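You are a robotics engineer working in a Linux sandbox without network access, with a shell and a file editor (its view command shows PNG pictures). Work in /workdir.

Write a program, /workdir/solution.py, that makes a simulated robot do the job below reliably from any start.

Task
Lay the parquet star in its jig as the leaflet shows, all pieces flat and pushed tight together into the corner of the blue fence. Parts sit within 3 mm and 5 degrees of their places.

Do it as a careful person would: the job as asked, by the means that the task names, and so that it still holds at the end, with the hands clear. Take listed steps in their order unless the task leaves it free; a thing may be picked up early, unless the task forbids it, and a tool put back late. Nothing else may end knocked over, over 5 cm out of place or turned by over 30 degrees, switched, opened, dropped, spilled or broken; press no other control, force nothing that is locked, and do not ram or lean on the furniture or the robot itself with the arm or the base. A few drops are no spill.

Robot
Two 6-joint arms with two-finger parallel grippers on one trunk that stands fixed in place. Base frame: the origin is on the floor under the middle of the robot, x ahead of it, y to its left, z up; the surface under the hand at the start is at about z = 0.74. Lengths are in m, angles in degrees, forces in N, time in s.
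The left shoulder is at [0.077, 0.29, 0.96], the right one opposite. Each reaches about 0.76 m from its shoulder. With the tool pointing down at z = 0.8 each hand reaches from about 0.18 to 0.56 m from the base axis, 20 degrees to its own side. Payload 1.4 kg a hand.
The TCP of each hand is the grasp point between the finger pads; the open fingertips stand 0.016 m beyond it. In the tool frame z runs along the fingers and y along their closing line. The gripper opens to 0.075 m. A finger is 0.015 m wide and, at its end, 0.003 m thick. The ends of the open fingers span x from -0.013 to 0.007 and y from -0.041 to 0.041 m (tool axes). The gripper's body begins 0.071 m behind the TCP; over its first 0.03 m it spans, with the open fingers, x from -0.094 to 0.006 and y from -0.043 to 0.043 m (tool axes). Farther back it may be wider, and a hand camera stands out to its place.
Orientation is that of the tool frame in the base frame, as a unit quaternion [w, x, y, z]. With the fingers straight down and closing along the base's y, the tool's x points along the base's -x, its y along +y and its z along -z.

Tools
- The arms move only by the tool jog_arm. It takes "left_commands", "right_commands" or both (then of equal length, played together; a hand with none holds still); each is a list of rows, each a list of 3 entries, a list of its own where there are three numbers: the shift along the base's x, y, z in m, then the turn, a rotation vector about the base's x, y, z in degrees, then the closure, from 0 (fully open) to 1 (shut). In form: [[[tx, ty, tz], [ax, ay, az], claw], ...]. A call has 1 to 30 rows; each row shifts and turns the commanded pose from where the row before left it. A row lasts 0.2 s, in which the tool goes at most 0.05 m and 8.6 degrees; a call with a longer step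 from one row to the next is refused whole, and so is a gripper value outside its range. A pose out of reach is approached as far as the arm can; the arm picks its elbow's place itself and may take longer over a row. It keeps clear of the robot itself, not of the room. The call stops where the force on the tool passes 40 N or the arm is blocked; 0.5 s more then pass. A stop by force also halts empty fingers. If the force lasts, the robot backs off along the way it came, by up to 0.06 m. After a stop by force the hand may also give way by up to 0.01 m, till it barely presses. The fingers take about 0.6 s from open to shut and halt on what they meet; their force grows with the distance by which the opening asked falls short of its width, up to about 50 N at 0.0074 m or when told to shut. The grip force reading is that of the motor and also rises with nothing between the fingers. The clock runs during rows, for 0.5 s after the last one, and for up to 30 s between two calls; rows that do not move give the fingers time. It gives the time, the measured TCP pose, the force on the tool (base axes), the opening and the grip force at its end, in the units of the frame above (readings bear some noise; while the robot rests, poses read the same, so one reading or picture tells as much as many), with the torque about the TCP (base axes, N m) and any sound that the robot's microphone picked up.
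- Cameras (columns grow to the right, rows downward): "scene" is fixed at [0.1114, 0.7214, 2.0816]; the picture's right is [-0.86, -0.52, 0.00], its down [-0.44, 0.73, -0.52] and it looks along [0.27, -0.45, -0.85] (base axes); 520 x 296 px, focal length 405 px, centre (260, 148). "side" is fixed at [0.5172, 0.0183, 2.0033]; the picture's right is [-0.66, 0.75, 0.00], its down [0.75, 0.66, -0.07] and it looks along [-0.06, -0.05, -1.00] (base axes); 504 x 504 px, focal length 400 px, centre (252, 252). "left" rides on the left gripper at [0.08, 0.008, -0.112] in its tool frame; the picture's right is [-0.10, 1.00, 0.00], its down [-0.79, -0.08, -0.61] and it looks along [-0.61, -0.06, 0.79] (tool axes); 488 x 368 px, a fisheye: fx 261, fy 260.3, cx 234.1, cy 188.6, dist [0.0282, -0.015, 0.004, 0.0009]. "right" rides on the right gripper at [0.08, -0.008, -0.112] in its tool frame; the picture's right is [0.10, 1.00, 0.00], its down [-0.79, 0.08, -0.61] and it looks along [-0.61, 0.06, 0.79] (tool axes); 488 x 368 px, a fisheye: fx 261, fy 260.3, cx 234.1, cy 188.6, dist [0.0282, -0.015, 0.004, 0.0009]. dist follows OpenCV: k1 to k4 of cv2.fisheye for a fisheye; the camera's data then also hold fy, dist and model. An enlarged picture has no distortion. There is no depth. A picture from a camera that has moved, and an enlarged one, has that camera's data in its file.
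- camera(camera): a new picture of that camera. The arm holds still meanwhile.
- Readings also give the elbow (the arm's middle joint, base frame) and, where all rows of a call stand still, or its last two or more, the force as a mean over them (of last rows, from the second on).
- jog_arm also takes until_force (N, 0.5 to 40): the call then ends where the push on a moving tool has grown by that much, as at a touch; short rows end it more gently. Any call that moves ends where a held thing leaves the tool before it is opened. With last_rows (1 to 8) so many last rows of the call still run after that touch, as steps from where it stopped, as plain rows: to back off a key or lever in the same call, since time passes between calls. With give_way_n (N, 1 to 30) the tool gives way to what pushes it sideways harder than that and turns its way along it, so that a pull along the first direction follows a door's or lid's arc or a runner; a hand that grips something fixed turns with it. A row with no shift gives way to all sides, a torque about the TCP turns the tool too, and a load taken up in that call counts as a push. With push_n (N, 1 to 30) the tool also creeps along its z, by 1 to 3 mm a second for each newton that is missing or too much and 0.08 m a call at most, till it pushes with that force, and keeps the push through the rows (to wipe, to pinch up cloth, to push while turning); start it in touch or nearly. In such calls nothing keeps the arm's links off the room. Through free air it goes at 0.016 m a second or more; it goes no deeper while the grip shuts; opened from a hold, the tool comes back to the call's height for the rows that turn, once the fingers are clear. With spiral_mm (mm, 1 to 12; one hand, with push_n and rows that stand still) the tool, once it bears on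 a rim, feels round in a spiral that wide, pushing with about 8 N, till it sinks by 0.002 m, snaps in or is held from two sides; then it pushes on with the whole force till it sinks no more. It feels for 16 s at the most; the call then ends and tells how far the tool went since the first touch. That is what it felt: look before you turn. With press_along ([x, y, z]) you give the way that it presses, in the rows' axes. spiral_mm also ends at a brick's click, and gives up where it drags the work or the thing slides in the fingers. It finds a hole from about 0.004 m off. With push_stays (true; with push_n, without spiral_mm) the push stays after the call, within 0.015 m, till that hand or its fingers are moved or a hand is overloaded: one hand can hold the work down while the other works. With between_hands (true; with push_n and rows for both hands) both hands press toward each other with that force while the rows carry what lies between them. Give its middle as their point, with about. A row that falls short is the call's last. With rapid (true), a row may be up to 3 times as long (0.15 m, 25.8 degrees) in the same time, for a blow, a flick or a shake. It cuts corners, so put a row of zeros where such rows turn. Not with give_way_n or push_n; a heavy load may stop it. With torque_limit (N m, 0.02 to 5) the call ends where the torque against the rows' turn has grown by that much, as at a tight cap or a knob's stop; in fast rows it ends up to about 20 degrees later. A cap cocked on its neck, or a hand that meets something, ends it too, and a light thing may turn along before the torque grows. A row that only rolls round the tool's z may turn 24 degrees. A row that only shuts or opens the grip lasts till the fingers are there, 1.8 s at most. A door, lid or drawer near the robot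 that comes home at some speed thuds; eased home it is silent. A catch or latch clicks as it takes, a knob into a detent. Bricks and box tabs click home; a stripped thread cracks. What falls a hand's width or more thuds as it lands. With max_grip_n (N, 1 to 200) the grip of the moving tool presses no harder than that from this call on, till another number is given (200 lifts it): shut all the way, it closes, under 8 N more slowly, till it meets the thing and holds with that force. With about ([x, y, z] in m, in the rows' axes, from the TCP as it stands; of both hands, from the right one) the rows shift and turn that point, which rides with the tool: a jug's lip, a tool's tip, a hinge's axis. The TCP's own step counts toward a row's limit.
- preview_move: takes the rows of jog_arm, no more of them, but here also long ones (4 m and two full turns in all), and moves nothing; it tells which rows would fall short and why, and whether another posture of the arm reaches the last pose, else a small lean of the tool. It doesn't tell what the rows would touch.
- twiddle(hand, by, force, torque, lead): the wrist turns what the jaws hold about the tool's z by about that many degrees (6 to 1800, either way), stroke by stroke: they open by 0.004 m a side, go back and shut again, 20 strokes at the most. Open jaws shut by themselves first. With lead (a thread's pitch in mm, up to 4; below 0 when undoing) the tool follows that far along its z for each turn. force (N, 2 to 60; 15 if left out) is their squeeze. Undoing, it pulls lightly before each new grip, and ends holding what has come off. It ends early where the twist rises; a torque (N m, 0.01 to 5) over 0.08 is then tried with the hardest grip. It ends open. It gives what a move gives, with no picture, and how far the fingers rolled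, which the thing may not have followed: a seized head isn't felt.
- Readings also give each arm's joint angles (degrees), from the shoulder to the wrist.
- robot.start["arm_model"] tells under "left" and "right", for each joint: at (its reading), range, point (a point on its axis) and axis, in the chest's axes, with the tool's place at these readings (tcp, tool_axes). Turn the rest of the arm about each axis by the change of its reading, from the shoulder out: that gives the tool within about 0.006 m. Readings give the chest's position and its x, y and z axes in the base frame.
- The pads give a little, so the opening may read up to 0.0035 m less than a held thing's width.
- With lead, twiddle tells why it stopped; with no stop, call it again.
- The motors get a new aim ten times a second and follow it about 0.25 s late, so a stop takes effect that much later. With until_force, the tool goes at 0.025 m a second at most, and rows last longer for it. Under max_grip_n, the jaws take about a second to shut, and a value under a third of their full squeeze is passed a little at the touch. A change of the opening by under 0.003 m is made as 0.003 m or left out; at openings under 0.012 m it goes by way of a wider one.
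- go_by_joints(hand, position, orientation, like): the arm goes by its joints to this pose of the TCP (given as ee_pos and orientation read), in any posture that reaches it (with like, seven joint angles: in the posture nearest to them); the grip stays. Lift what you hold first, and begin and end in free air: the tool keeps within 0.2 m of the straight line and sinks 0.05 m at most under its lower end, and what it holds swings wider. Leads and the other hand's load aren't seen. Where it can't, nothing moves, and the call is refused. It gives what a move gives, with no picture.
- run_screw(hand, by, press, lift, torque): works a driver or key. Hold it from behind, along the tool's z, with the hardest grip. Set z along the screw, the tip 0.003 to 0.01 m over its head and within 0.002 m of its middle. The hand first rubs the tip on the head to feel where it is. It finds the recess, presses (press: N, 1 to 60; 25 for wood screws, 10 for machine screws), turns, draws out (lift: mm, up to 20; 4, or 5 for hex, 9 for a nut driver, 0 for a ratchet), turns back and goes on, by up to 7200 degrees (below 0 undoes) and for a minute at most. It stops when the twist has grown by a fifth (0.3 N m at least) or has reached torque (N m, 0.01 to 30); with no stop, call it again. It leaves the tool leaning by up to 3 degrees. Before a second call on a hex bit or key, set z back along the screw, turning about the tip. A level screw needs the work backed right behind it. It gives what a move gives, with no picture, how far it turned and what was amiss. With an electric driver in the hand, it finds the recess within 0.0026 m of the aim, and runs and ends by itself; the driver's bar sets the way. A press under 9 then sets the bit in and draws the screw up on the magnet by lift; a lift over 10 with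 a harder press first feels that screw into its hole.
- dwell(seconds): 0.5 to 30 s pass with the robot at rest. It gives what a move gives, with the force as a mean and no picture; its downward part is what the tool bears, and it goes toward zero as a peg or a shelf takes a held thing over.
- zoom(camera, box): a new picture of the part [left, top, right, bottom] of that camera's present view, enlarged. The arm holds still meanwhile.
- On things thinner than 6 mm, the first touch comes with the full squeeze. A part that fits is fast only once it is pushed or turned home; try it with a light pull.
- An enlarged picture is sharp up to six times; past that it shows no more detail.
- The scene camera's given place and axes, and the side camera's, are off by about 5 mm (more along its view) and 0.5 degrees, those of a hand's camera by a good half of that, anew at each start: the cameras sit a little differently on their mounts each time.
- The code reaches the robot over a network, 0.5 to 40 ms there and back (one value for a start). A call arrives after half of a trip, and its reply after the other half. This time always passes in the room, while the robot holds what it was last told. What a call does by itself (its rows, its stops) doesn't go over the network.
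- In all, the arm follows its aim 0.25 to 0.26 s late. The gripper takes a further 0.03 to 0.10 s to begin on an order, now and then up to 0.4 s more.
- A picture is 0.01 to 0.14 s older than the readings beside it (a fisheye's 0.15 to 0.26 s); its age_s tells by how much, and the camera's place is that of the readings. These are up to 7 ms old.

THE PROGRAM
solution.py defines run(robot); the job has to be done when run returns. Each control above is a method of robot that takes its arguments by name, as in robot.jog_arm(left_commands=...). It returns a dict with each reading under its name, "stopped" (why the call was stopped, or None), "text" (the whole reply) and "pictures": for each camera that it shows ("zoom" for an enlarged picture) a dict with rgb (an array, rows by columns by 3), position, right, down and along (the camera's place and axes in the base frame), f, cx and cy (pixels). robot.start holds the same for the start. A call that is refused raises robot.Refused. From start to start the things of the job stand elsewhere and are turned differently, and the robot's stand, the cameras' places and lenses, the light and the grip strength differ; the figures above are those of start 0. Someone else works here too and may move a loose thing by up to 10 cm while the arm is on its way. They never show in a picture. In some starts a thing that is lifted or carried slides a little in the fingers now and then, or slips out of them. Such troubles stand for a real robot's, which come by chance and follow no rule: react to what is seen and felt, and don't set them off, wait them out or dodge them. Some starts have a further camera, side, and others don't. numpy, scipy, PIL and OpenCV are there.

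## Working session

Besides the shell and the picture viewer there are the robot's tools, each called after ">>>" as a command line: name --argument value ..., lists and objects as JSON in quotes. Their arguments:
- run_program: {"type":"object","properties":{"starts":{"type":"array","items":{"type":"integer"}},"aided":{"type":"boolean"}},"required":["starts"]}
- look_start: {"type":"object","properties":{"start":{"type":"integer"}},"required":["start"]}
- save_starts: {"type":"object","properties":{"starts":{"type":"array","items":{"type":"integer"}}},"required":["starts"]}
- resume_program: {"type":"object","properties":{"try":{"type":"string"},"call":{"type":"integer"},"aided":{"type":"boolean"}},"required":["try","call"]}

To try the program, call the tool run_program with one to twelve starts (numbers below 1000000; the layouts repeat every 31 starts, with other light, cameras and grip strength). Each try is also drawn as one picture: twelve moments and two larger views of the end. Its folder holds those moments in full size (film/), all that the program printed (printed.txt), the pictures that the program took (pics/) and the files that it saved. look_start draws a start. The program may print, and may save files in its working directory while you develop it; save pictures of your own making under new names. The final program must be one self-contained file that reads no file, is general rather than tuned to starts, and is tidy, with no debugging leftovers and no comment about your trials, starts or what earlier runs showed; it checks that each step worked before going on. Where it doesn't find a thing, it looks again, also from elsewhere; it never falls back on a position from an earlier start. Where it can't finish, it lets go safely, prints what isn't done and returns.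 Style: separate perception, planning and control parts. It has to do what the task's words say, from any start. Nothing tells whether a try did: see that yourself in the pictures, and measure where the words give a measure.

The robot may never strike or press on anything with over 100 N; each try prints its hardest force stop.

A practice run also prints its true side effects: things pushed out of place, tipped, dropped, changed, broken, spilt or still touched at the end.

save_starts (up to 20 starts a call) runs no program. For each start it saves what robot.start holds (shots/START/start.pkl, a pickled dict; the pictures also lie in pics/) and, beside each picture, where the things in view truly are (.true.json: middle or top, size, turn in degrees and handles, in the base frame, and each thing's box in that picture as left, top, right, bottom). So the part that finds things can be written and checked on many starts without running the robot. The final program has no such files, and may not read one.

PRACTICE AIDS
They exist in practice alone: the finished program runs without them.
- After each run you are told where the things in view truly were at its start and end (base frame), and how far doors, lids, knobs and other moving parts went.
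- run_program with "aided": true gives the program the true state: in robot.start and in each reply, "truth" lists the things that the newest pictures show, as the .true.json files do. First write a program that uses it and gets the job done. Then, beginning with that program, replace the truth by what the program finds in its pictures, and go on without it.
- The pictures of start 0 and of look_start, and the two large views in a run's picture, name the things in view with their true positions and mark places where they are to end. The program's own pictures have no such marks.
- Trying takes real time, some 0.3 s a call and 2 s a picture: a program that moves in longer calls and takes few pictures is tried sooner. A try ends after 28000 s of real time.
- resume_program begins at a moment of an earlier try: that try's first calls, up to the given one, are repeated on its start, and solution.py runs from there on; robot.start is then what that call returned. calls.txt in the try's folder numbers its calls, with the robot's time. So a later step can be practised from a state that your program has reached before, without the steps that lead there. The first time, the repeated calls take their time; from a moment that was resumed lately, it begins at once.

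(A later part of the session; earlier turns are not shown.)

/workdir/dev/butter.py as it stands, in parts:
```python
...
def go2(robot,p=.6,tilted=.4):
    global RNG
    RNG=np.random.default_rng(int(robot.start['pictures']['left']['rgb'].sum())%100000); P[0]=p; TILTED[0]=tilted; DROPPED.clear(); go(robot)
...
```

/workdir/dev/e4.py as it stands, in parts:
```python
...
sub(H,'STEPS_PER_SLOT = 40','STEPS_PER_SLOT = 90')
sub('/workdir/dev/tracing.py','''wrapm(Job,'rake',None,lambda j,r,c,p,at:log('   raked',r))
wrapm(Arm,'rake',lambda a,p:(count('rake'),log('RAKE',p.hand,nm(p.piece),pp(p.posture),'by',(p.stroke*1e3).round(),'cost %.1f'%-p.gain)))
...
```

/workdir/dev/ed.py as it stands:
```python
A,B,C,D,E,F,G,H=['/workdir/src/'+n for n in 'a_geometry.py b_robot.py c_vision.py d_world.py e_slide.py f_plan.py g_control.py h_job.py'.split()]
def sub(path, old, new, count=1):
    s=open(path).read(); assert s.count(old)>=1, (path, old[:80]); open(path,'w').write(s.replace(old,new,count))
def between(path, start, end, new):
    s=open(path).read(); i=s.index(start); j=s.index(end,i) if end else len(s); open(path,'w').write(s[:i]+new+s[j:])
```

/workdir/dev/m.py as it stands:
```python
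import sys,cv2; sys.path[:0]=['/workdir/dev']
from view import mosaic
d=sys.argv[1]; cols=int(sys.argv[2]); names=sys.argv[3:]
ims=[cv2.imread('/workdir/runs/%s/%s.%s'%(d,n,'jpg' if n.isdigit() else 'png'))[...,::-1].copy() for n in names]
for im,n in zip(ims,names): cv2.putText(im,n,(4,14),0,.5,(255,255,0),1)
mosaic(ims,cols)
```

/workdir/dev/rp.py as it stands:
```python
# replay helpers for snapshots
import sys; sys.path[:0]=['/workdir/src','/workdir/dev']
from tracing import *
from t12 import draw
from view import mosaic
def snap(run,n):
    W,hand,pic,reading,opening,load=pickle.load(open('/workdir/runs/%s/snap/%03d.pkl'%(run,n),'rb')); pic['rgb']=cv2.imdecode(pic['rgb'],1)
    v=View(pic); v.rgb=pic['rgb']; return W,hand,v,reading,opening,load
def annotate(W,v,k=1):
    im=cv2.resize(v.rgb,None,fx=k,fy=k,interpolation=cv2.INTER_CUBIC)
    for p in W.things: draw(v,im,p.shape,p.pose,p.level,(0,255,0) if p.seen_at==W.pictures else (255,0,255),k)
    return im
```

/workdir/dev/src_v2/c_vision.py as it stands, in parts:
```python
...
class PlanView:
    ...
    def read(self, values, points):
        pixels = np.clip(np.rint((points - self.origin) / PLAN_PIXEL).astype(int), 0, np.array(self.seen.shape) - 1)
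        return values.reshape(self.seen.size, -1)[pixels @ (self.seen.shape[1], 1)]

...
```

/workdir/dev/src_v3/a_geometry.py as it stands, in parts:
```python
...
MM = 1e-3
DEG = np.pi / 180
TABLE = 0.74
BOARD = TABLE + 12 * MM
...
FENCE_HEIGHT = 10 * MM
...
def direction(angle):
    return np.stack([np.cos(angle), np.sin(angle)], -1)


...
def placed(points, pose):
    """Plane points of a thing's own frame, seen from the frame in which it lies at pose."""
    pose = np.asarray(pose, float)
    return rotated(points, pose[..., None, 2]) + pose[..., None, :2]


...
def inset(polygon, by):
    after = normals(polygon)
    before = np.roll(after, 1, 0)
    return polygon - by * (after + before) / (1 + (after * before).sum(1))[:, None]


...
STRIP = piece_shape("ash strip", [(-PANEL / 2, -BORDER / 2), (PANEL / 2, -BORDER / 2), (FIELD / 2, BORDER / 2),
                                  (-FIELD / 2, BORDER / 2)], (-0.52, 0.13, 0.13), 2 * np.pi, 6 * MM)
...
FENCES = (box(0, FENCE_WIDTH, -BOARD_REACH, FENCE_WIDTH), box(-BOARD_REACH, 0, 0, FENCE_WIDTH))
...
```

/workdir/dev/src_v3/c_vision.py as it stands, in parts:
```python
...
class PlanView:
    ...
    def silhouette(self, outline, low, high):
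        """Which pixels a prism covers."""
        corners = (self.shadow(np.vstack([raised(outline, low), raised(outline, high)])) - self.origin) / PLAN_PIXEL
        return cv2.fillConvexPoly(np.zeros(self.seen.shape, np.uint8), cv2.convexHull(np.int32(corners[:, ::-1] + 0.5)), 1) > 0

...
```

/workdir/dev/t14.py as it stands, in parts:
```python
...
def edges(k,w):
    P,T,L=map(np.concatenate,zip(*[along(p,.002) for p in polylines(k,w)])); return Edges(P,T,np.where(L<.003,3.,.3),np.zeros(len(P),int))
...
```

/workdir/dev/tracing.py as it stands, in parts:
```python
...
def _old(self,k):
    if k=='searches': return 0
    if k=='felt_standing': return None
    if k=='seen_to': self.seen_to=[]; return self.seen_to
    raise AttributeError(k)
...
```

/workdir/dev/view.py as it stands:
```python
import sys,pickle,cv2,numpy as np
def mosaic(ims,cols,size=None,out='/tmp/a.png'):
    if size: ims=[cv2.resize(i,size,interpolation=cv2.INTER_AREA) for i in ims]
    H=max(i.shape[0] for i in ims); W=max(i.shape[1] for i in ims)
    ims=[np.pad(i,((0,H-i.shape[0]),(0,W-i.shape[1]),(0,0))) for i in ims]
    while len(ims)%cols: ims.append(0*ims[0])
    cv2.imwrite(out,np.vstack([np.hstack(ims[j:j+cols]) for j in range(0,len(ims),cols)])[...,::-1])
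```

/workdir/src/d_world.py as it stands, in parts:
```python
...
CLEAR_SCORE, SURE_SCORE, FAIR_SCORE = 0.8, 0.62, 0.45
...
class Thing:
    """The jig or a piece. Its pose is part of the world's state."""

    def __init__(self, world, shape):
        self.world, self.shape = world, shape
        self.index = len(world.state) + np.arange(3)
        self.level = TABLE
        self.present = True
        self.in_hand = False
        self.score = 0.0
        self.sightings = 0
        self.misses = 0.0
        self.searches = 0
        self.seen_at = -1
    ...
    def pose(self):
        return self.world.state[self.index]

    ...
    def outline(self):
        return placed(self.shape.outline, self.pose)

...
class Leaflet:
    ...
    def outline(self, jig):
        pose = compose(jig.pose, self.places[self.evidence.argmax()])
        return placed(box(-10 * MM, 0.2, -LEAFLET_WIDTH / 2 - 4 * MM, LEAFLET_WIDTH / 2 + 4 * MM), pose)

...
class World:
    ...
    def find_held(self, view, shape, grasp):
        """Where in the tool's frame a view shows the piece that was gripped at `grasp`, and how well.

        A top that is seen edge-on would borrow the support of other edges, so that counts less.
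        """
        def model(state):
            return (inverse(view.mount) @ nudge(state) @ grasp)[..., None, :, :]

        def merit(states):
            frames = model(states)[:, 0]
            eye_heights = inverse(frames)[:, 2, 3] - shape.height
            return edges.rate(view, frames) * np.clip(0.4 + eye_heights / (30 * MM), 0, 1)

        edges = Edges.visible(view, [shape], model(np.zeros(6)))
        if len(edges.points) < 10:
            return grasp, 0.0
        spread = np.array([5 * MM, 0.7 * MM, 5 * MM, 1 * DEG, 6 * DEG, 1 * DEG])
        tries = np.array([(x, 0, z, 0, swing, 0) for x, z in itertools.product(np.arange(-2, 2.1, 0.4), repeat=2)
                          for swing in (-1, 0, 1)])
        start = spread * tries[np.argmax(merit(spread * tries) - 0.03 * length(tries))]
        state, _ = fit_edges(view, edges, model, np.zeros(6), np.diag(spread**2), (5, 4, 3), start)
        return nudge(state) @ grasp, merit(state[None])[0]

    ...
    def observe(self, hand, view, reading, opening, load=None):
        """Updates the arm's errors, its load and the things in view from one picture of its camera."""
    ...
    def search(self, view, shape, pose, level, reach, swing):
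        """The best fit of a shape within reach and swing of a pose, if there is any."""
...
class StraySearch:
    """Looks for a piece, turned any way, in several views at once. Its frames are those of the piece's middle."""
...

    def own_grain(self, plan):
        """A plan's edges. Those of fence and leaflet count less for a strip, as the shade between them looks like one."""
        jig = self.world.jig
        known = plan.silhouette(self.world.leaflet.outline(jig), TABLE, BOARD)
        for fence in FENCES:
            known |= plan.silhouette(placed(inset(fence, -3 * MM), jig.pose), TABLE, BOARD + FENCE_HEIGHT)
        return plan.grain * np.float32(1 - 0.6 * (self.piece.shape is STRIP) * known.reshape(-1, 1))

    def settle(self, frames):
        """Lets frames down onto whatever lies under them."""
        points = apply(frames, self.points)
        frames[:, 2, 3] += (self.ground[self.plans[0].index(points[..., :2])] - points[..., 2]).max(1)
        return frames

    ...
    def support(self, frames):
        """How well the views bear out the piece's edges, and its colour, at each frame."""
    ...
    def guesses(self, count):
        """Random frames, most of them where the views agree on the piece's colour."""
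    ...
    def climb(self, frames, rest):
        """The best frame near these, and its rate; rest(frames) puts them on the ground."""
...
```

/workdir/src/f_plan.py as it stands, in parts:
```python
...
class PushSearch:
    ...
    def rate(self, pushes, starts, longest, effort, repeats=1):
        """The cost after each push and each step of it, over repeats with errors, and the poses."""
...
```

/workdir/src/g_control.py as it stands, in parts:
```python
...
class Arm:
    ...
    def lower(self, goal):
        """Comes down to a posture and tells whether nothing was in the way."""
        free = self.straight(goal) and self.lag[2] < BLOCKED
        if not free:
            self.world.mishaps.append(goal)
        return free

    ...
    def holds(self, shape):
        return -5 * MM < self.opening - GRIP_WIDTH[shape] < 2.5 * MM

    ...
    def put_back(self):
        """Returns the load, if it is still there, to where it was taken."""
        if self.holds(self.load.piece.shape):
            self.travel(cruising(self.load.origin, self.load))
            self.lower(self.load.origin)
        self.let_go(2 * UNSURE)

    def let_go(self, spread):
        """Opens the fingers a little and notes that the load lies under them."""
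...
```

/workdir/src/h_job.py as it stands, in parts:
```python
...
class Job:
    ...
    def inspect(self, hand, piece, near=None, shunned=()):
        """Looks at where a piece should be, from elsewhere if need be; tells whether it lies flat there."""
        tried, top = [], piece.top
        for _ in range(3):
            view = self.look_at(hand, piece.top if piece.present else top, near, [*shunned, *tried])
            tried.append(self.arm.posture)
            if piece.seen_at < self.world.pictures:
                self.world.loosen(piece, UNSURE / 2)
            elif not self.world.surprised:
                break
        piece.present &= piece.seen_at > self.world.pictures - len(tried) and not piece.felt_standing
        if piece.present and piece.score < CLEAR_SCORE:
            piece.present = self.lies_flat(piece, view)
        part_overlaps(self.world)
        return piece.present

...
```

```bash
cd /workdir/dev; python m.py 038_start104 3 56 57 58 59 61 62; cp /tmp/a.png /tmp/b.png; python m.py 038_start109 3 49 50 51 52 53 54
```

```text
(no output)
```

View /tmp/b.png

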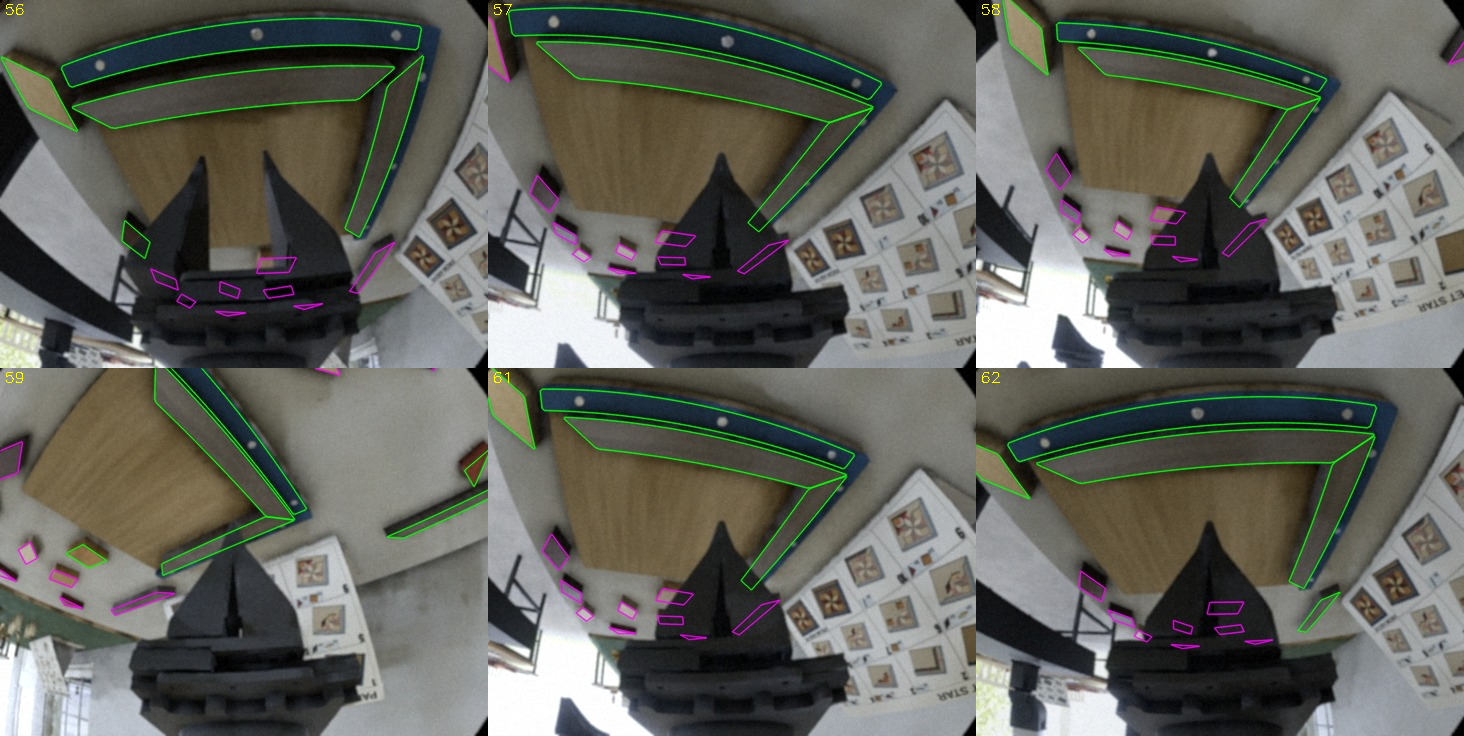

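View /tmp/a.png

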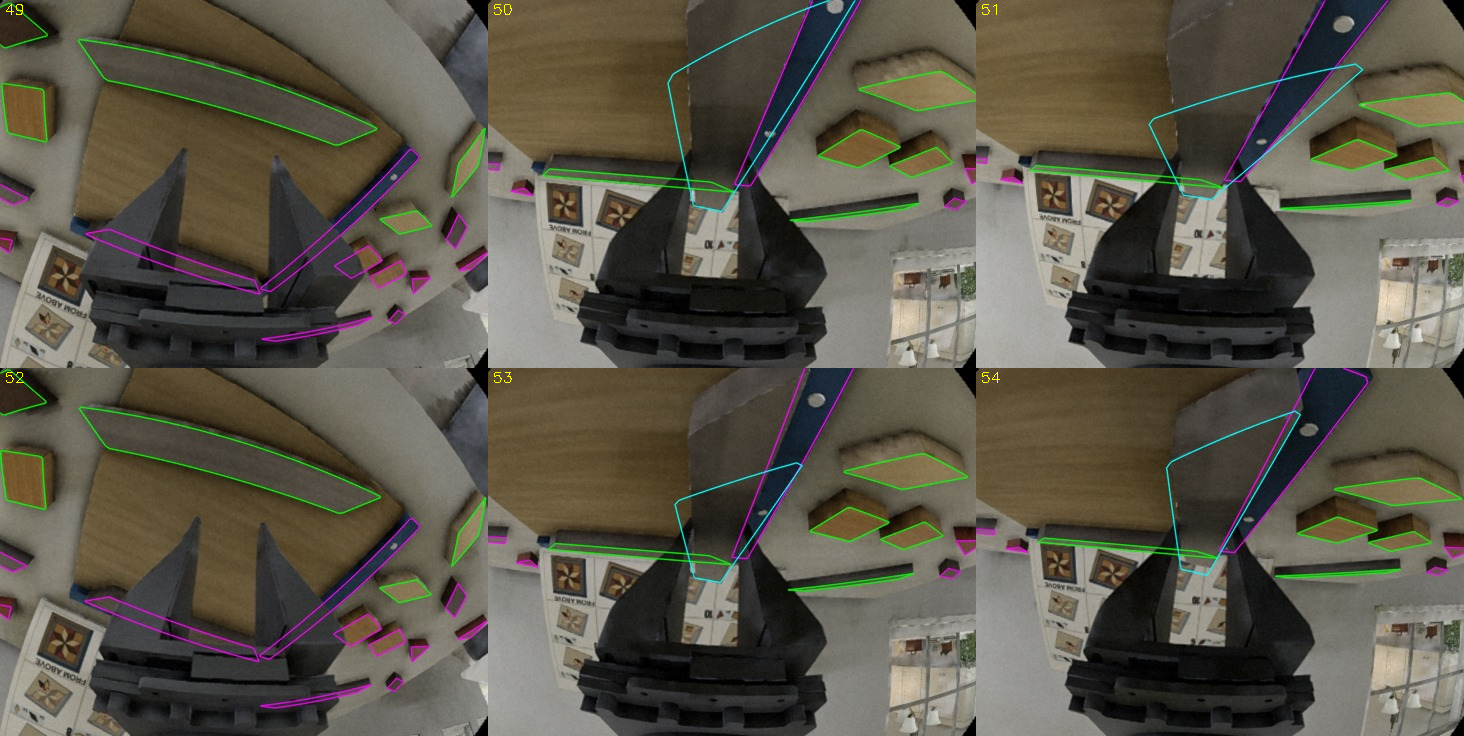

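```bash
cd /workdir/dev; cat > s19.py <<'E'
import re,glob,sys
for f in sorted(glob.glob('/workdir/runs/03[3-8]*/log.txt')):
    cur=None; rows=[]
    for l in open(f):
        m=re.search(r'CARRY \w+ (\w)\d+ .*? t(-?\d+) ',l)
        if m: cur=[m[1],int(m[2]),[],0]
        m=re.search(r'pic (\d+).*held (\S+) \[(.*?)\] (\S+)',l)
        if m and cur: cur[2].append((int(m[1]),float(m[2]),[float(x) for x in m[3].split()],float(m[4])))
        if cur and 'lower False' in l: cur[3]+=1
        m=re.search(r'carried (\w+) off \[(.*?)\] (\S+)',l)
        if m and cur and cur[2]:
            n,sc,d,sw=cur[2][0]
            if cur[0]=='r' and (sc<.7 or abs(sw)>2.5 or max(map(abs,d))>4 or cur[3]): print(f[14:26],'pic',n,'t%d'%cur[1],sc,d,sw,'blocked',cur[3],m[1],'off',[round(float(x),1) for x in m[2].split()],m[3])
            cur=None
E
python s19.py; grep -c 'CARRY [a-z]* r' ../runs/03[3-8]*/log.txt | awk -F: '{s+=$2} END {print s}'; grep -c NOTFLAT ../runs/03[4-8]*/log.txt | tr '\n' ' '
```

```text
034_start103 pic 19 t45 0.56 [1.97, -0.43, -7.1] -0.3 blocked 0 True off [-3.4, -2.0] 0.4
034_start103 pic 25 t35 0.81 [-4.39, 0.12, 3.09] -0.5 blocked 0 True off [-4.7, -0.8] 0.4
034_start103 pic 132 t45 0.68 [-3.62, -0.12, 2.12] -0.2 blocked 0 True off [-5.4, 1.1] 0.1
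034_start104 pic 131 t35 0.7 [-6.56, -0.08, 3.93] -0.3 blocked 0 True off [1.0, 1.4] 1.1
034_start105 pic 16 t35 0.67 [-2.43, 0.12, -0.71] -0.7 blocked 0 True off [0.7, 3.5] 0.3
034_start106 pic 16 t35 0.61 [-4.62, -0.52, -2.1] -6.6 blocked 0 True off [3.3, -2.5] 0.5
034_start109 pic 16 t35 0.66 [-7.31, 0.11, 3.45] -0.6 blocked 0 True off [-1.4, 6.7] 0.8
034_start109 pic 20 t35 0.54 [1.26, 0.37, -1.26] 0.6 blocked 0 True off [-3.0, 0.8] 0.8
034_start109 pic 116 t0 0.92 [1.08, 0.24, -8.18] 4.6 blocked 0 True off [-3.1, -0.3] -0.4
034_start110 pic 26 t35 0.68 [-0.97, -0.27, -6.73] -5.9 blocked 0 True off [-7.8, -3.0] -1.0
034_start114 pic 16 t35 0.68 [-1.39, -0.07, -0.97] -0.5 blocked 0 True off [-0.3, 2.0] 0.6
034_start114 pic 141 t45 0.78 [-6.45, -0.38, 6.43] -1.1 blocked 0 True off [-3.0, 10.1] 0.1
034_start118 pic 29 t35 0.66 [-1.63, 0.05, 0.51] -0.5 blocked 0 True off [-1.6, -0.3] -0.3
034_start118 pic 36 t0 0.61 [-0.7, 0.39, 5.9] -1.6 blocked 0 True off [-0.7, 3.6] -0.2
036_start109 pic 24 t35 0.6 [1.44, 0.44, -1.93] 0.4 blocked 0 True off [-2.3, 1.0] 0.8
037_start104 pic 439 t35 0.79 [-0.65, -0.11, 4.43] -0.0 blocked 0 True off [1.2, 5.3] 0.1
037_start104 pic 649 t35 0.66 [-7.18, -0.06, 5.53] -0.3 blocked 0 True off [-10.0, 9.8] -0.2
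037_start104 pic 668 t12 0.69 [0.28, 0.13, -3.21] 3.2 blocked 0 True off [-5.0, -1.0] 0.4
037_start106 pic 16 t35 0.63 [-3.71, -0.07, -0.73] -5.4 blocked 0 True off [2.5, -2.0] 0.7
037_start109 pic 23 t35 0.69 [1.03, 0.32, -0.01] 1.8 blocked 0 True off [-5.3, 0.0] 0.6
037_start109 pic 227 t0 0.88 [0.65, 0.43, -6.39] 2.6 blocked 0 True off [1.1, -3.2] -0.3
037_start109 pic 238 t12 0.77 [0.75, 0.65, -2.6] 3.1 blocked 0 True off [2.7, -3.1] 0.0
038_start109 pic 50 t35 0.55 [-0.88, 0.22, -8.45] 5.6 blocked 2 False off [-75.2, -138.7] 102.7
038_start109 pic 53 t35 0.59 [-4.31, 0.23, -4.6] 6.2 blocked 1 True off [4.5, 4.1] 1.0
161
../runs/034_start102/log.txt:0 ../runs/034_start103/log.txt:0 ../runs/034_start104/log.txt:0 ../runs/034_start105/log.txt:0 ../runs/034_start106/log.txt:0 ../runs/034_start107/log.txt:0 ../runs/034_start109/log.txt:0 ../runs/034_start110/log.txt:0 ../runs/034_start111/log.txt:0 ../runs/034_start112/log.txt:0 ../runs/034_start114/log.txt:0 ../runs/034_start118/log.txt:0 ../runs/035_start118/log.txt:0 ../runs/036_start102/log.txt:0 ../runs/036_start104/log.txt:0 ../runs/036_start106/log.txt:0 ../runs/036_start109/log.txt:0 ../runs/037_start102/log.txt:0 ../runs/037_start104/log.txt:4 ../runs/037_start106/log.txt:2 ../runs/037_start109/log.txt:1 ../runs/038_start102/log.txt:0 ../runs/038_start104/log.txt:5 ../runs/038_start106/log.txt:0 ../runs/038_start109/log.txt:1 
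```

```bash
cd /workdir/dev; cat > /tmp/e5.py <<'E'
from ed import *
between(D,'    def own_grain(self, plan):','    def settle(','''    def own_grain(self, plan):
        """A plan's edges. For a strip, those of the leaflet and the fence's back count less, as the
        shade between them looks like one."""
        jig = self.world.jig
        known = plan.silhouette(self.world.leaflet.outline(jig), TABLE, BOARD)
        known |= plan.silhouette(placed(FENCES[0], jig.pose) + 12 * MM * direction(jig.pose[2]), TABLE, BOARD + FENCE_HEIGHT)
        return plan.grain * np.float32(1 - 0.6 * (self.piece.shape is STRIP) * known.reshape(-1, 1))

''')
sub(D,'''            return edges.rate(view, frames) * np.clip(0.4 + eye_heights / (30 * MM), 0, 1)
''','''            swings = abs(states[:, 4]) * (shape is STRIP)
            return edges.rate(view, frames) * np.clip(0.4 + eye_heights / (30 * MM), 0, 1) - swings / (35 * DEG)
''')
sub(D,'''        A top that is seen edge-on would borrow the support of other edges, so that counts less.
''','''        A top that is seen edge-on, or a strip that has swung, would borrow the support of other edges,
        so these count less.
''')
E
python - < /tmp/e5.py; cat > s20.py <<'E'
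# margins of free over flat, for pieces that are flat
from s8 import *
import re
LOG[0]=open('/dev/null','w')
def margins(W,vs,p):
    S=StraySearch(W,vs,p,p.pose[:2],.03); free,fr=S.climb(S.guesses(5000),S.settle); flat,fl=S.climb(np.concatenate([S.guesses(2000),[free,p.frame]]),S.lay_flat)
    return '%s free %.2f flat %.2f  %+.2f'%(fd(free),fr,fl,fr-fl),S.support(np.array([free,flat])).round(2).tolist()
if __name__=='__main__':
  run=sys.argv[1]; idx=int(sys.argv[2]); vs=[]
  for n in map(int,sys.argv[3:]):
    W,hand,v,reading,opening,load=snap(run,n); W.observe(hand,v,reading,opening,load); vs.append(v); p=W.pieces[idx]
    print(n,'%.2f'%p.score,*margins(W,vs,p))
E
python s20.py 038_start104 1 57 58 59;  python s20.py 038_start104 1 61 62 63; python s20.py 034_start102 3 169 170;  python s20.py 034_start110 2 158;python s20.py 034_start110 14 123; python s17.py neg
```

```text
57 0.79 (474,41,z30 n-0.36) free 1.45 flat 1.27  +0.18 [[0.67, 0.65], [0.78, 0.62]]
58 0.74 (479,43,z34 n-0.41) free 1.45 flat 1.26  +0.18 [[0.67, 0.63], [0.78, 0.64]]
59 0.65 (478,38,z27 n0.89) free 1.40 flat 1.29  +0.11 [[0.61, 0.62], [0.79, 0.67]]
61 0.75 (471,40,z28 n-0.36) free 1.47 flat 1.26  +0.21 [[0.68, 0.62], [0.79, 0.64]]
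62 0.74 (480,41,z31 n-0.41) free 1.43 flat 1.26  +0.17 [[0.64, 0.62], [0.79, 0.64]]
63 0.72 (480,40,z29 n-0.38) free 1.42 flat 1.25  +0.17 [[0.64, 0.61], [0.78, 0.64]]
169 0.69 (420,-212,z42 n0.62) free 1.44 flat 1.25  +0.19 [[0.65, 0.45], [0.8, 0.8]]
170 0.71 (406,-209,z44 n-0.63) free 1.41 flat 1.21  +0.20 [[0.65, 0.44], [0.76, 0.77]]
158 0.79 (456,-49,z41 n0.58) free 1.38 flat 1.25  +0.13 [[0.66, 0.5], [0.72, 0.75]]
123 0.79 (472,161,z31 n0.73) free 1.49 flat 1.25  +0.23 [[0.68, 0.58], [0.8, 0.67]]
16 2 (616,-360,z38 n0.57) 0.63 
17 5 (558,-228,z25 n0.02) 0.38 
18 2 (623,-95,z28 n-0.59) 0.50 
19 5 (629,-94,z22 n0.60) 0.30 
20 5 (627,-111,z21 n0.59) 0.43 
54 5 (398,-42,z41 n1.00) 1.43 
55 5 (315,-52,z21 n0.26) 1.28 
56 5 (315,-52,z22 n-0.23) 1.23 
57 5 (314,-57,z21 n-0.10) 1.22 
[(1, 1.31), (1, 1.03), (5, 0.94), (5, 0.9), (1, 0.76), (5, 0.74), (5, 0.73), (5, 0.67), (1, 0.66), (2, 0.65), (5, 0.51), (5, 0.46), (5, 0.46), (5, 0.42), (5, 0.34)]
```

```bash
cd /workdir/dev; cat > /tmp/e6.py <<'E'
from ed import *
between(D,'    def own_grain(self, plan):','    def settle(','''    def own_grain(self, plan):
        """A plan's edges. For a strip, those of fence and leaflet count less, as the shade by them looks like one."""
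        jig = self.world.jig
        known = plan.silhouette(self.world.leaflet.outline(jig), TABLE, BOARD)
        for fence in FENCES:
            known |= plan.silhouette(placed(inset(fence, -3 * MM), jig.pose), TABLE, BOARD + FENCE_HEIGHT)
        return plan.grain * np.float32(1 - 0.6 * (self.piece.shape is STRIP) * known.reshape(-1, 1))

''')
for p in (D,G,H,'/workdir/dev/tracing.py'):
    s=open(p).read(); open(p,'w').write(s.replace('felt_standing','on_edge'))
sub(D,'''    """The jig or a piece. Its pose is part of the world's state."""
''','''    """The jig or a piece. Its pose is part of the world's state.

    Pictures hardly show whether a strip stands on its edge, so `on_edge` tells if that is known otherwise.
    """
''')
sub(D,'        self.on_edge = None\n','        self.on_edge = False if shape is STRIP else None\n')
sub(G,"load.piece.sightings, load.piece.on_edge, load.piece.seen_to = 2, None, []","load.piece.sightings, load.piece.seen_to = 2, []")
sub(G,'''            self.lower(self.load.origin)
        self.let_go''','''            self.lower(self.load.origin)
        if not self.holds(self.load.piece.shape):
            self.load.piece.on_edge = None
        self.let_go''')
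sub(H,"        if piece.present and piece.score < CLEAR_SCORE:\n","        if piece.present and piece.score < CLEAR_SCORE and piece.on_edge is None:\n")
E
python - < /tmp/e6.py; grep -n on_edge ../src/*.py; cat > ../solution.py <<'E'
import sys; sys.path[:0]=['/workdir/dev','/workdir/src']
import butter
def run(robot): butter.h_job.STEPS_PER_SLOT=40; butter.go2(robot,.4,.3)
E
```

```text
../src/d_world.py:57:    Pictures hardly show whether a strip stands on its edge, so `on_edge` tells if that is known otherwise.
../src/d_world.py:71:        self.on_edge = False if shape is STRIP else None
../src/d_world.py:636:        if self.piece.on_edge is not None:
../src/d_world.py:637:            cost += 0.3 * (stands(frames) != self.piece.on_edge)
../src/g_control.py:102:            piece.on_edge = bool(self.opening < (THICKNESS + BORDER) / 2 - MM)
../src/g_control.py:144:            self.load.piece.on_edge = None
../src/g_control.py:189:            if self.grip(piece) and bool(piece.on_edge) == plan.rolls:
../src/g_control.py:201:        at, self.load.piece.on_edge, self.load = self.tool @ self.load.grasp, None, None
../src/h_job.py:89:        piece.present &= piece.seen_at > self.world.pictures - len(tried) and not piece.on_edge
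../src/h_job.py:90:        if piece.present and piece.score < CLEAR_SCORE and piece.on_edge is None:
../src/h_job.py:121:                if piece.score > CLEAR_SCORE and not piece.on_edge or self.inspect(self.arm.hand, piece):
../src/h_job.py:194:            pose, piece.on_edge = np.r_[stray.middle[:2] + 0.8 * plan.stroke, piece.pose[2]], None
```

>>> run_program --starts '[120,122,124,126]'

```text
start 120: the program ran to its end; ended at 2703 s after 1087 calls; force stops 0; side effects: none; picture: runs/039_start120/film.png
truly, at the start (base frame, m): maple diamond middle [0.345, 0.096, 0.749], turned -14.0 degrees; walnut diamond middle [0.336, -0.178, 0.749], turned 104.0 degrees; maple diamond middle [0.458, 0.112, 0.749], turned -83.0 degrees; walnut diamond middle [0.383, -0.344, 0.749], turned -171.0 degrees; maple diamond middle [0.35, -0.445, 0.749], turned 70.0 degrees; walnut diamond middle [0.326, 0.207, 0.749], turned 154.0 degrees; maple diamond middle [0.473, -0.55, 0.749], turned -165.0 degrees; walnut diamond middle [0.794, 0.231, 0.749], turned 144.0 degrees; oak square middle [0.544, 0.081, 0.749], turned -68.0 degrees; cherry triangle middle [0.627, 0.371, 0.749], turned -81.0 degrees; ash border strip middle [0.432, 0.373, 0.749], turned 95.0 degrees; oak square middle [0.692, -0.183, 0.749], turned 174.0 degrees; cherry triangle middle [0.512, -0.451, 0.749], turned -179.0 degrees; ash border strip middle [0.614, -0.395, 0.749], turned -97.0 degrees; oak square middle [0.34, 0.011, 0.749], turned -176.0 degrees; cherry triangle middle [0.52, 0.308, 0.749], turned 53.0 degrees
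truly, at the end (base frame, m): maple diamond middle [0.541, -0.145, 0.761], turned -68.0 degrees; walnut diamond middle [0.568, -0.118, 0.761], turned -23.0 degrees; maple diamond middle [0.475, -0.118, 0.761], turned 22.0 degrees; walnut diamond middle [0.541, -0.052, 0.761], turned -113.0 degrees; maple diamond middle [0.502, -0.052, 0.761], turned 112.0 degrees; walnut diamond middle [0.475, -0.079, 0.761], turned 158.0 degrees; maple diamond middle [0.568, -0.079, 0.761], turned -158.0 degrees; walnut diamond middle [0.502, -0.145, 0.761], turned 67.0 degrees; oak square middle [0.456, -0.033, 0.761], turned -90.0 degrees; cherry triangle middle [0.521, -0.172, 0.761], turned 180.0 degrees; ash border strip middle [0.628, -0.099, 0.761], turned 90.0 degrees; oak square middle [0.454, -0.164, 0.761], turned -90.0 degrees; cherry triangle middle [0.595, -0.099, 0.761], turned 90.0 degrees; ash border strip middle [0.521, 0.008, 0.761], turned 180.0 degrees; oak square middle [0.587, -0.164, 0.761], turned 90.0 degrees; cherry triangle middle [0.521, -0.025, 0.761], turned 180.0 degrees
DONE {'carry': 41, 'butter': 11, 'seek': 7, 'rescue': 4, 'push': 57, 'fetch': 13} cpu 299 max err 1.4

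start 122: the program ran to its end; ended at 2351 s after 947 calls; force stops 0; side effects: none; picture: runs/039_start122/film.png
truly, at the start (base frame, m): maple diamond middle [0.301, -0.042, 0.749], turned 117.0 degrees; walnut diamond middle [0.286, -0.214, 0.749], turned -91.0 degrees; maple diamond middle [0.426, 0.234, 0.749], turned 1.0 degrees; walnut diamond middle [0.363, -0.179, 0.749], turned -97.0 degrees; maple diamond middle [0.322, -0.403, 0.749], turned 86.0 degrees; walnut diamond middle [0.311, 0.274, 0.749], turned 134.0 degrees; maple diamond middle [0.41, -0.352, 0.749], turned -79.0 degrees; walnut diamond middle [0.393, 0.436, 0.749], turned -119.0 degrees; oak square middle [0.77, 0.357, 0.749], turned 35.0 degrees; cherry triangle middle [0.512, 0.462, 0.749], turned -86.0 degrees; ash border strip middle [0.57, 0.377, 0.749], turned -89.0 degrees; oak square middle [0.469, -0.183, 0.749], turned -97.0 degrees; cherry triangle middle [0.481, -0.48, 0.749], turned 160.0 degrees; ash border strip middle [0.554, -0.287, 0.749], turned -86.0 degrees; oak square middle [0.496, 0.367, 0.749], turned -150.0 degrees; cherry triangle middle [0.406, 0.548, 0.749], turned 3.0 degrees
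truly, at the end (base frame, m): maple diamond middle [0.425, 0.032, 0.761], turned -157.0 degrees; walnut diamond middle [0.425, 0.071, 0.761], turned -22.0 degrees; maple diamond middle [0.452, 0.098, 0.761], turned -67.0 degrees; walnut diamond middle [0.491, 0.098, 0.761], turned -112.0 degrees; maple diamond middle [0.491, 0.005, 0.761], turned 112.0 degrees; walnut diamond middle [0.518, 0.032, 0.761], turned 157.0 degrees; maple diamond middle [0.518, 0.071, 0.761], turned 22.0 degrees; walnut diamond middle [0.452, 0.005, 0.761], turned -112.0 degrees; oak square middle [0.406, -0.015, 0.761], turned -90.0 degrees; cherry triangle middle [0.545, 0.051, 0.761], turned 90.0 degrees; ash border strip middle [0.578, 0.051, 0.761], turned 90.0 degrees; oak square middle [0.537, -0.014, 0.761], turned 180.0 degrees; cherry triangle middle [0.471, 0.125, 0.761], turned -180.0 degrees; ash border strip middle [0.471, 0.158, 0.761], turned -180.0 degrees; oak square middle [0.537, 0.117, 0.761], turned -90.0 degrees; cherry triangle middle [0.396, 0.05, 0.761], turned -89.0 degrees
DONE {'carry': 28, 'push': 47, 'butter': 7, 'seek': 13, 'rescue': 5, 'rake': 2, 'fetch': 6} cpu 284 max err 1.6

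start 124: the program ran to its end; ended at 2327 s after 924 calls; force stops 0; side effects: none; picture: runs/039_start124/film.png
truly, at the start (base frame, m): maple diamond middle [0.348, 0.192, 0.749], turned -89.0 degrees; walnut diamond middle [0.294, -0.284, 0.749], turned -91.0 degrees; maple diamond middle [0.3, -0.109, 0.749], turned -67.0 degrees; walnut diamond middle [0.452, -0.273, 0.749], turned -81.0 degrees; maple diamond middle [0.326, -0.421, 0.749], turned -84.0 degrees; walnut diamond middle [0.294, 0.362, 0.749], turned -44.0 degrees; maple diamond middle [0.39, -0.42, 0.749], turned -92.0 degrees; walnut diamond middle [0.405, 0.343, 0.749], turned -89.0 degrees; oak square middle [0.423, 0.159, 0.749], turned -91.0 degrees; cherry triangle middle [0.48, 0.324, 0.749], turned 0.0 degrees; ash border strip middle [0.551, 0.271, 0.749], turned -90.0 degrees; oak square middle [0.571, -0.252, 0.749], turned -137.0 degrees; cherry triangle middle [0.477, -0.382, 0.749], turned -25.0 degrees; ash border strip middle [0.562, -0.43, 0.749], turned 91.0 degrees; oak square middle [0.467, 0.24, 0.749], turned -103.0 degrees; cherry triangle middle [0.509, 0.457, 0.749], turned -157.0 degrees
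truly, at the end (base frame, m): maple diamond middle [0.452, -0.002, 0.761], turned -67.0 degrees; walnut diamond middle [0.491, -0.002, 0.761], turned -112.0 degrees; maple diamond middle [0.425, -0.068, 0.761], turned 22.0 degrees; walnut diamond middle [0.518, -0.068, 0.761], turned -22.0 degrees; maple diamond middle [0.491, -0.095, 0.761], turned -68.0 degrees; walnut diamond middle [0.425, -0.029, 0.761], turned -22.0 degrees; maple diamond middle [0.518, -0.029, 0.761], turned 22.0 degrees; walnut diamond middle [0.452, -0.095, 0.761], turned -113.0 degrees; oak square middle [0.537, -0.114, 0.761], turned -180.0 degrees; cherry triangle middle [0.471, -0.122, 0.761], turned 0.0 degrees; ash border strip middle [0.471, 0.058, 0.761], turned 180.0 degrees; oak square middle [0.537, 0.017, 0.761], turned 180.0 degrees; cherry triangle middle [0.545, -0.049, 0.761], turned 90.0 degrees; ash border strip middle [0.578, -0.049, 0.761], turned 90.0 degrees; oak square middle [0.406, 0.017, 0.761], turned -180.0 degrees; cherry triangle middle [0.471, 0.025, 0.761], turned -180.0 degrees
DONE {'carry': 31, 'butter': 8, 'seek': 6, 'rescue': 4, 'push': 46, 'fetch': 4} cpu 265 max err 1.3

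start 126: the program ran to its end; ended at 2604 s after 1012 calls; force stops 0; side effects: none; picture: runs/039_start126/film.png
truly, at the start (base frame, m): maple diamond middle [0.322, 0.235, 0.749], turned -94.0 degrees; walnut diamond middle [0.303, -0.312, 0.749], turned -85.0 degrees; maple diamond middle [0.302, -0.038, 0.749], turned 116.0 degrees; walnut diamond middle [0.394, -0.263, 0.749], turned -72.0 degrees; maple diamond middle [0.317, -0.453, 0.749], turned -97.0 degrees; walnut diamond middle [0.404, 0.508, 0.749], turned 60.0 degrees; maple diamond middle [0.407, -0.394, 0.749], turned -78.0 degrees; walnut diamond middle [0.38, 0.357, 0.749], turned -71.0 degrees; oak square middle [0.465, 0.187, 0.749], turned -109.0 degrees; cherry triangle middle [0.774, 0.312, 0.749], turned -56.0 degrees; ash border strip middle [0.552, 0.319, 0.749], turned -90.0 degrees; oak square middle [0.486, -0.218, 0.749], turned -96.0 degrees; cherry triangle middle [0.694, -0.406, 0.749], turned -39.0 degrees; ash border strip middle [0.572, -0.299, 0.749], turned -93.0 degrees; oak square middle [0.477, 0.312, 0.749], turned -35.0 degrees; cherry triangle middle [0.284, 0.389, 0.749], turned -174.0 degrees
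truly, at the end (base frame, m): maple diamond middle [0.452, 0.048, 0.761], turned -67.0 degrees; walnut diamond middle [0.425, 0.021, 0.761], turned -22.0 degrees; maple diamond middle [0.423, -0.019, 0.761], turned 23.0 degrees; walnut diamond middle [0.518, -0.018, 0.761], turned -23.0 degrees; maple diamond middle [0.491, -0.045, 0.761], turned -67.0 degrees; walnut diamond middle [0.491, 0.048, 0.761], turned -112.0 degrees; maple diamond middle [0.518, 0.021, 0.761], turned 22.0 degrees; walnut diamond middle [0.452, -0.045, 0.761], turned -112.0 degrees; oak square middle [0.406, 0.067, 0.761], turned 90.0 degrees; cherry triangle middle [0.396, 0.003, 0.761], turned -90.0 degrees; ash border strip middle [0.578, 0.001, 0.761], turned 90.0 degrees; oak square middle [0.405, -0.066, 0.761], turned 90.0 degrees; cherry triangle middle [0.545, 0.001, 0.761], turned 90.0 degrees; ash border strip middle [0.471, 0.108, 0.761], turned 180.0 degrees; oak square middle [0.537, 0.067, 0.761], turned -180.0 degrees; cherry triangle middle [0.471, -0.072, 0.761], turned 0.0 degrees
DONE {'carry': 31, 'push': 54, 'butter': 8, 'seek': 10, 'rescue': 2, 'rake': 3, 'fetch': 8, 'anew': 1} cpu 331 max err 1.8
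```

```bash
cd /workdir; ls runs/039_start120 | grep -v jpg; ls shots | tr '\n' ' '; ls shots/5 shots/5/pics; ls pics | head; head -c 600 shots/5/pics/*scene.true.json; cp -r src dev/src_v4
```

```text
calls.txt
end.png
film
film.png
log.txt
pics
printed.txt
snap
solution.py
world.pkl
0 1 10 11 12 13 14 15 16 17 18 19 2 20 21 22 23 24 25 26 27 28 29 3 30 4 5 6 7 8 9 shots/5:
pics
start.pkl

shots/5/pics:
000_left.json
000_left.png
000_left.true.json
000_right.json
000_right.png
000_right.true.json
000_scene.json
000_scene.png
000_scene.true.json
000_side.json
000_side.png
000_side.true.json
{"time_s": 0.0, "things": [{"name": "maple diamond", "centre": [0.416, 0.21, 0.749], "size": [0.101, 0.042, 0.019], "yaw": -92.0, "tilt": 0, "foot_top_z": [0.74, 0.759], "box": [259, 181, 267, 190]}, {"name": "walnut diamond", "centre": [0.389, -0.393, 0.749], "size": [0.101, 0.042, 0.019], "yaw": 56.0, "tilt": 0, "foot_top_z": [0.74, 0.759], "box": [291, 91, 305, 102]}, {"name": "maple diamond", "centre": [0.496, 0.174, 0.749], "size": [0.101, 0.042, 0.019], "yaw": -101.0, "tilt": 0, "foot_top_z": [0.74, 0.759], "box": [241, 168, 253, 188]}, {"name": "walnut diamond", "centre": [0.462, -0.246
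```

```bash
cd /workdir && ls && wc -l src/*.py && cat solution.py && cat dev/build.py && ls runs | tail -20
```

```text
dev
peek.py
pics
runs
shots
solution.py
src
start0
util.py
   283 src/a_geometry.py
   152 src/b_robot.py
   269 src/c_vision.py
   678 src/d_world.py
   110 src/e_slide.py
   685 src/f_plan.py
   205 src/g_control.py
   392 src/h_job.py
  2774 total
import sys; sys.path[:0]=['/workdir/dev','/workdir/src']
import butter
def run(robot): butter.h_job.STEPS_PER_SLOT=40; butter.go2(robot,.4,.3)
import glob,re
parts=[re.sub(r'^from \w+ import \*\n\n','',open(p).read()) for p in sorted(glob.glob('/workdir/src/[a-h]_*.py'))]
open('/workdir/solution.py','w').write('\n\n'.join(parts))
034_start112
034_start114
034_start118
035_start118
036_start102
036_start104
036_start106
036_start109
037_start102
037_start104
037_start106
037_start109
038_start102
038_start104
038_start106
038_start109
039_start120
039_start122
039_start124
039_start126
```

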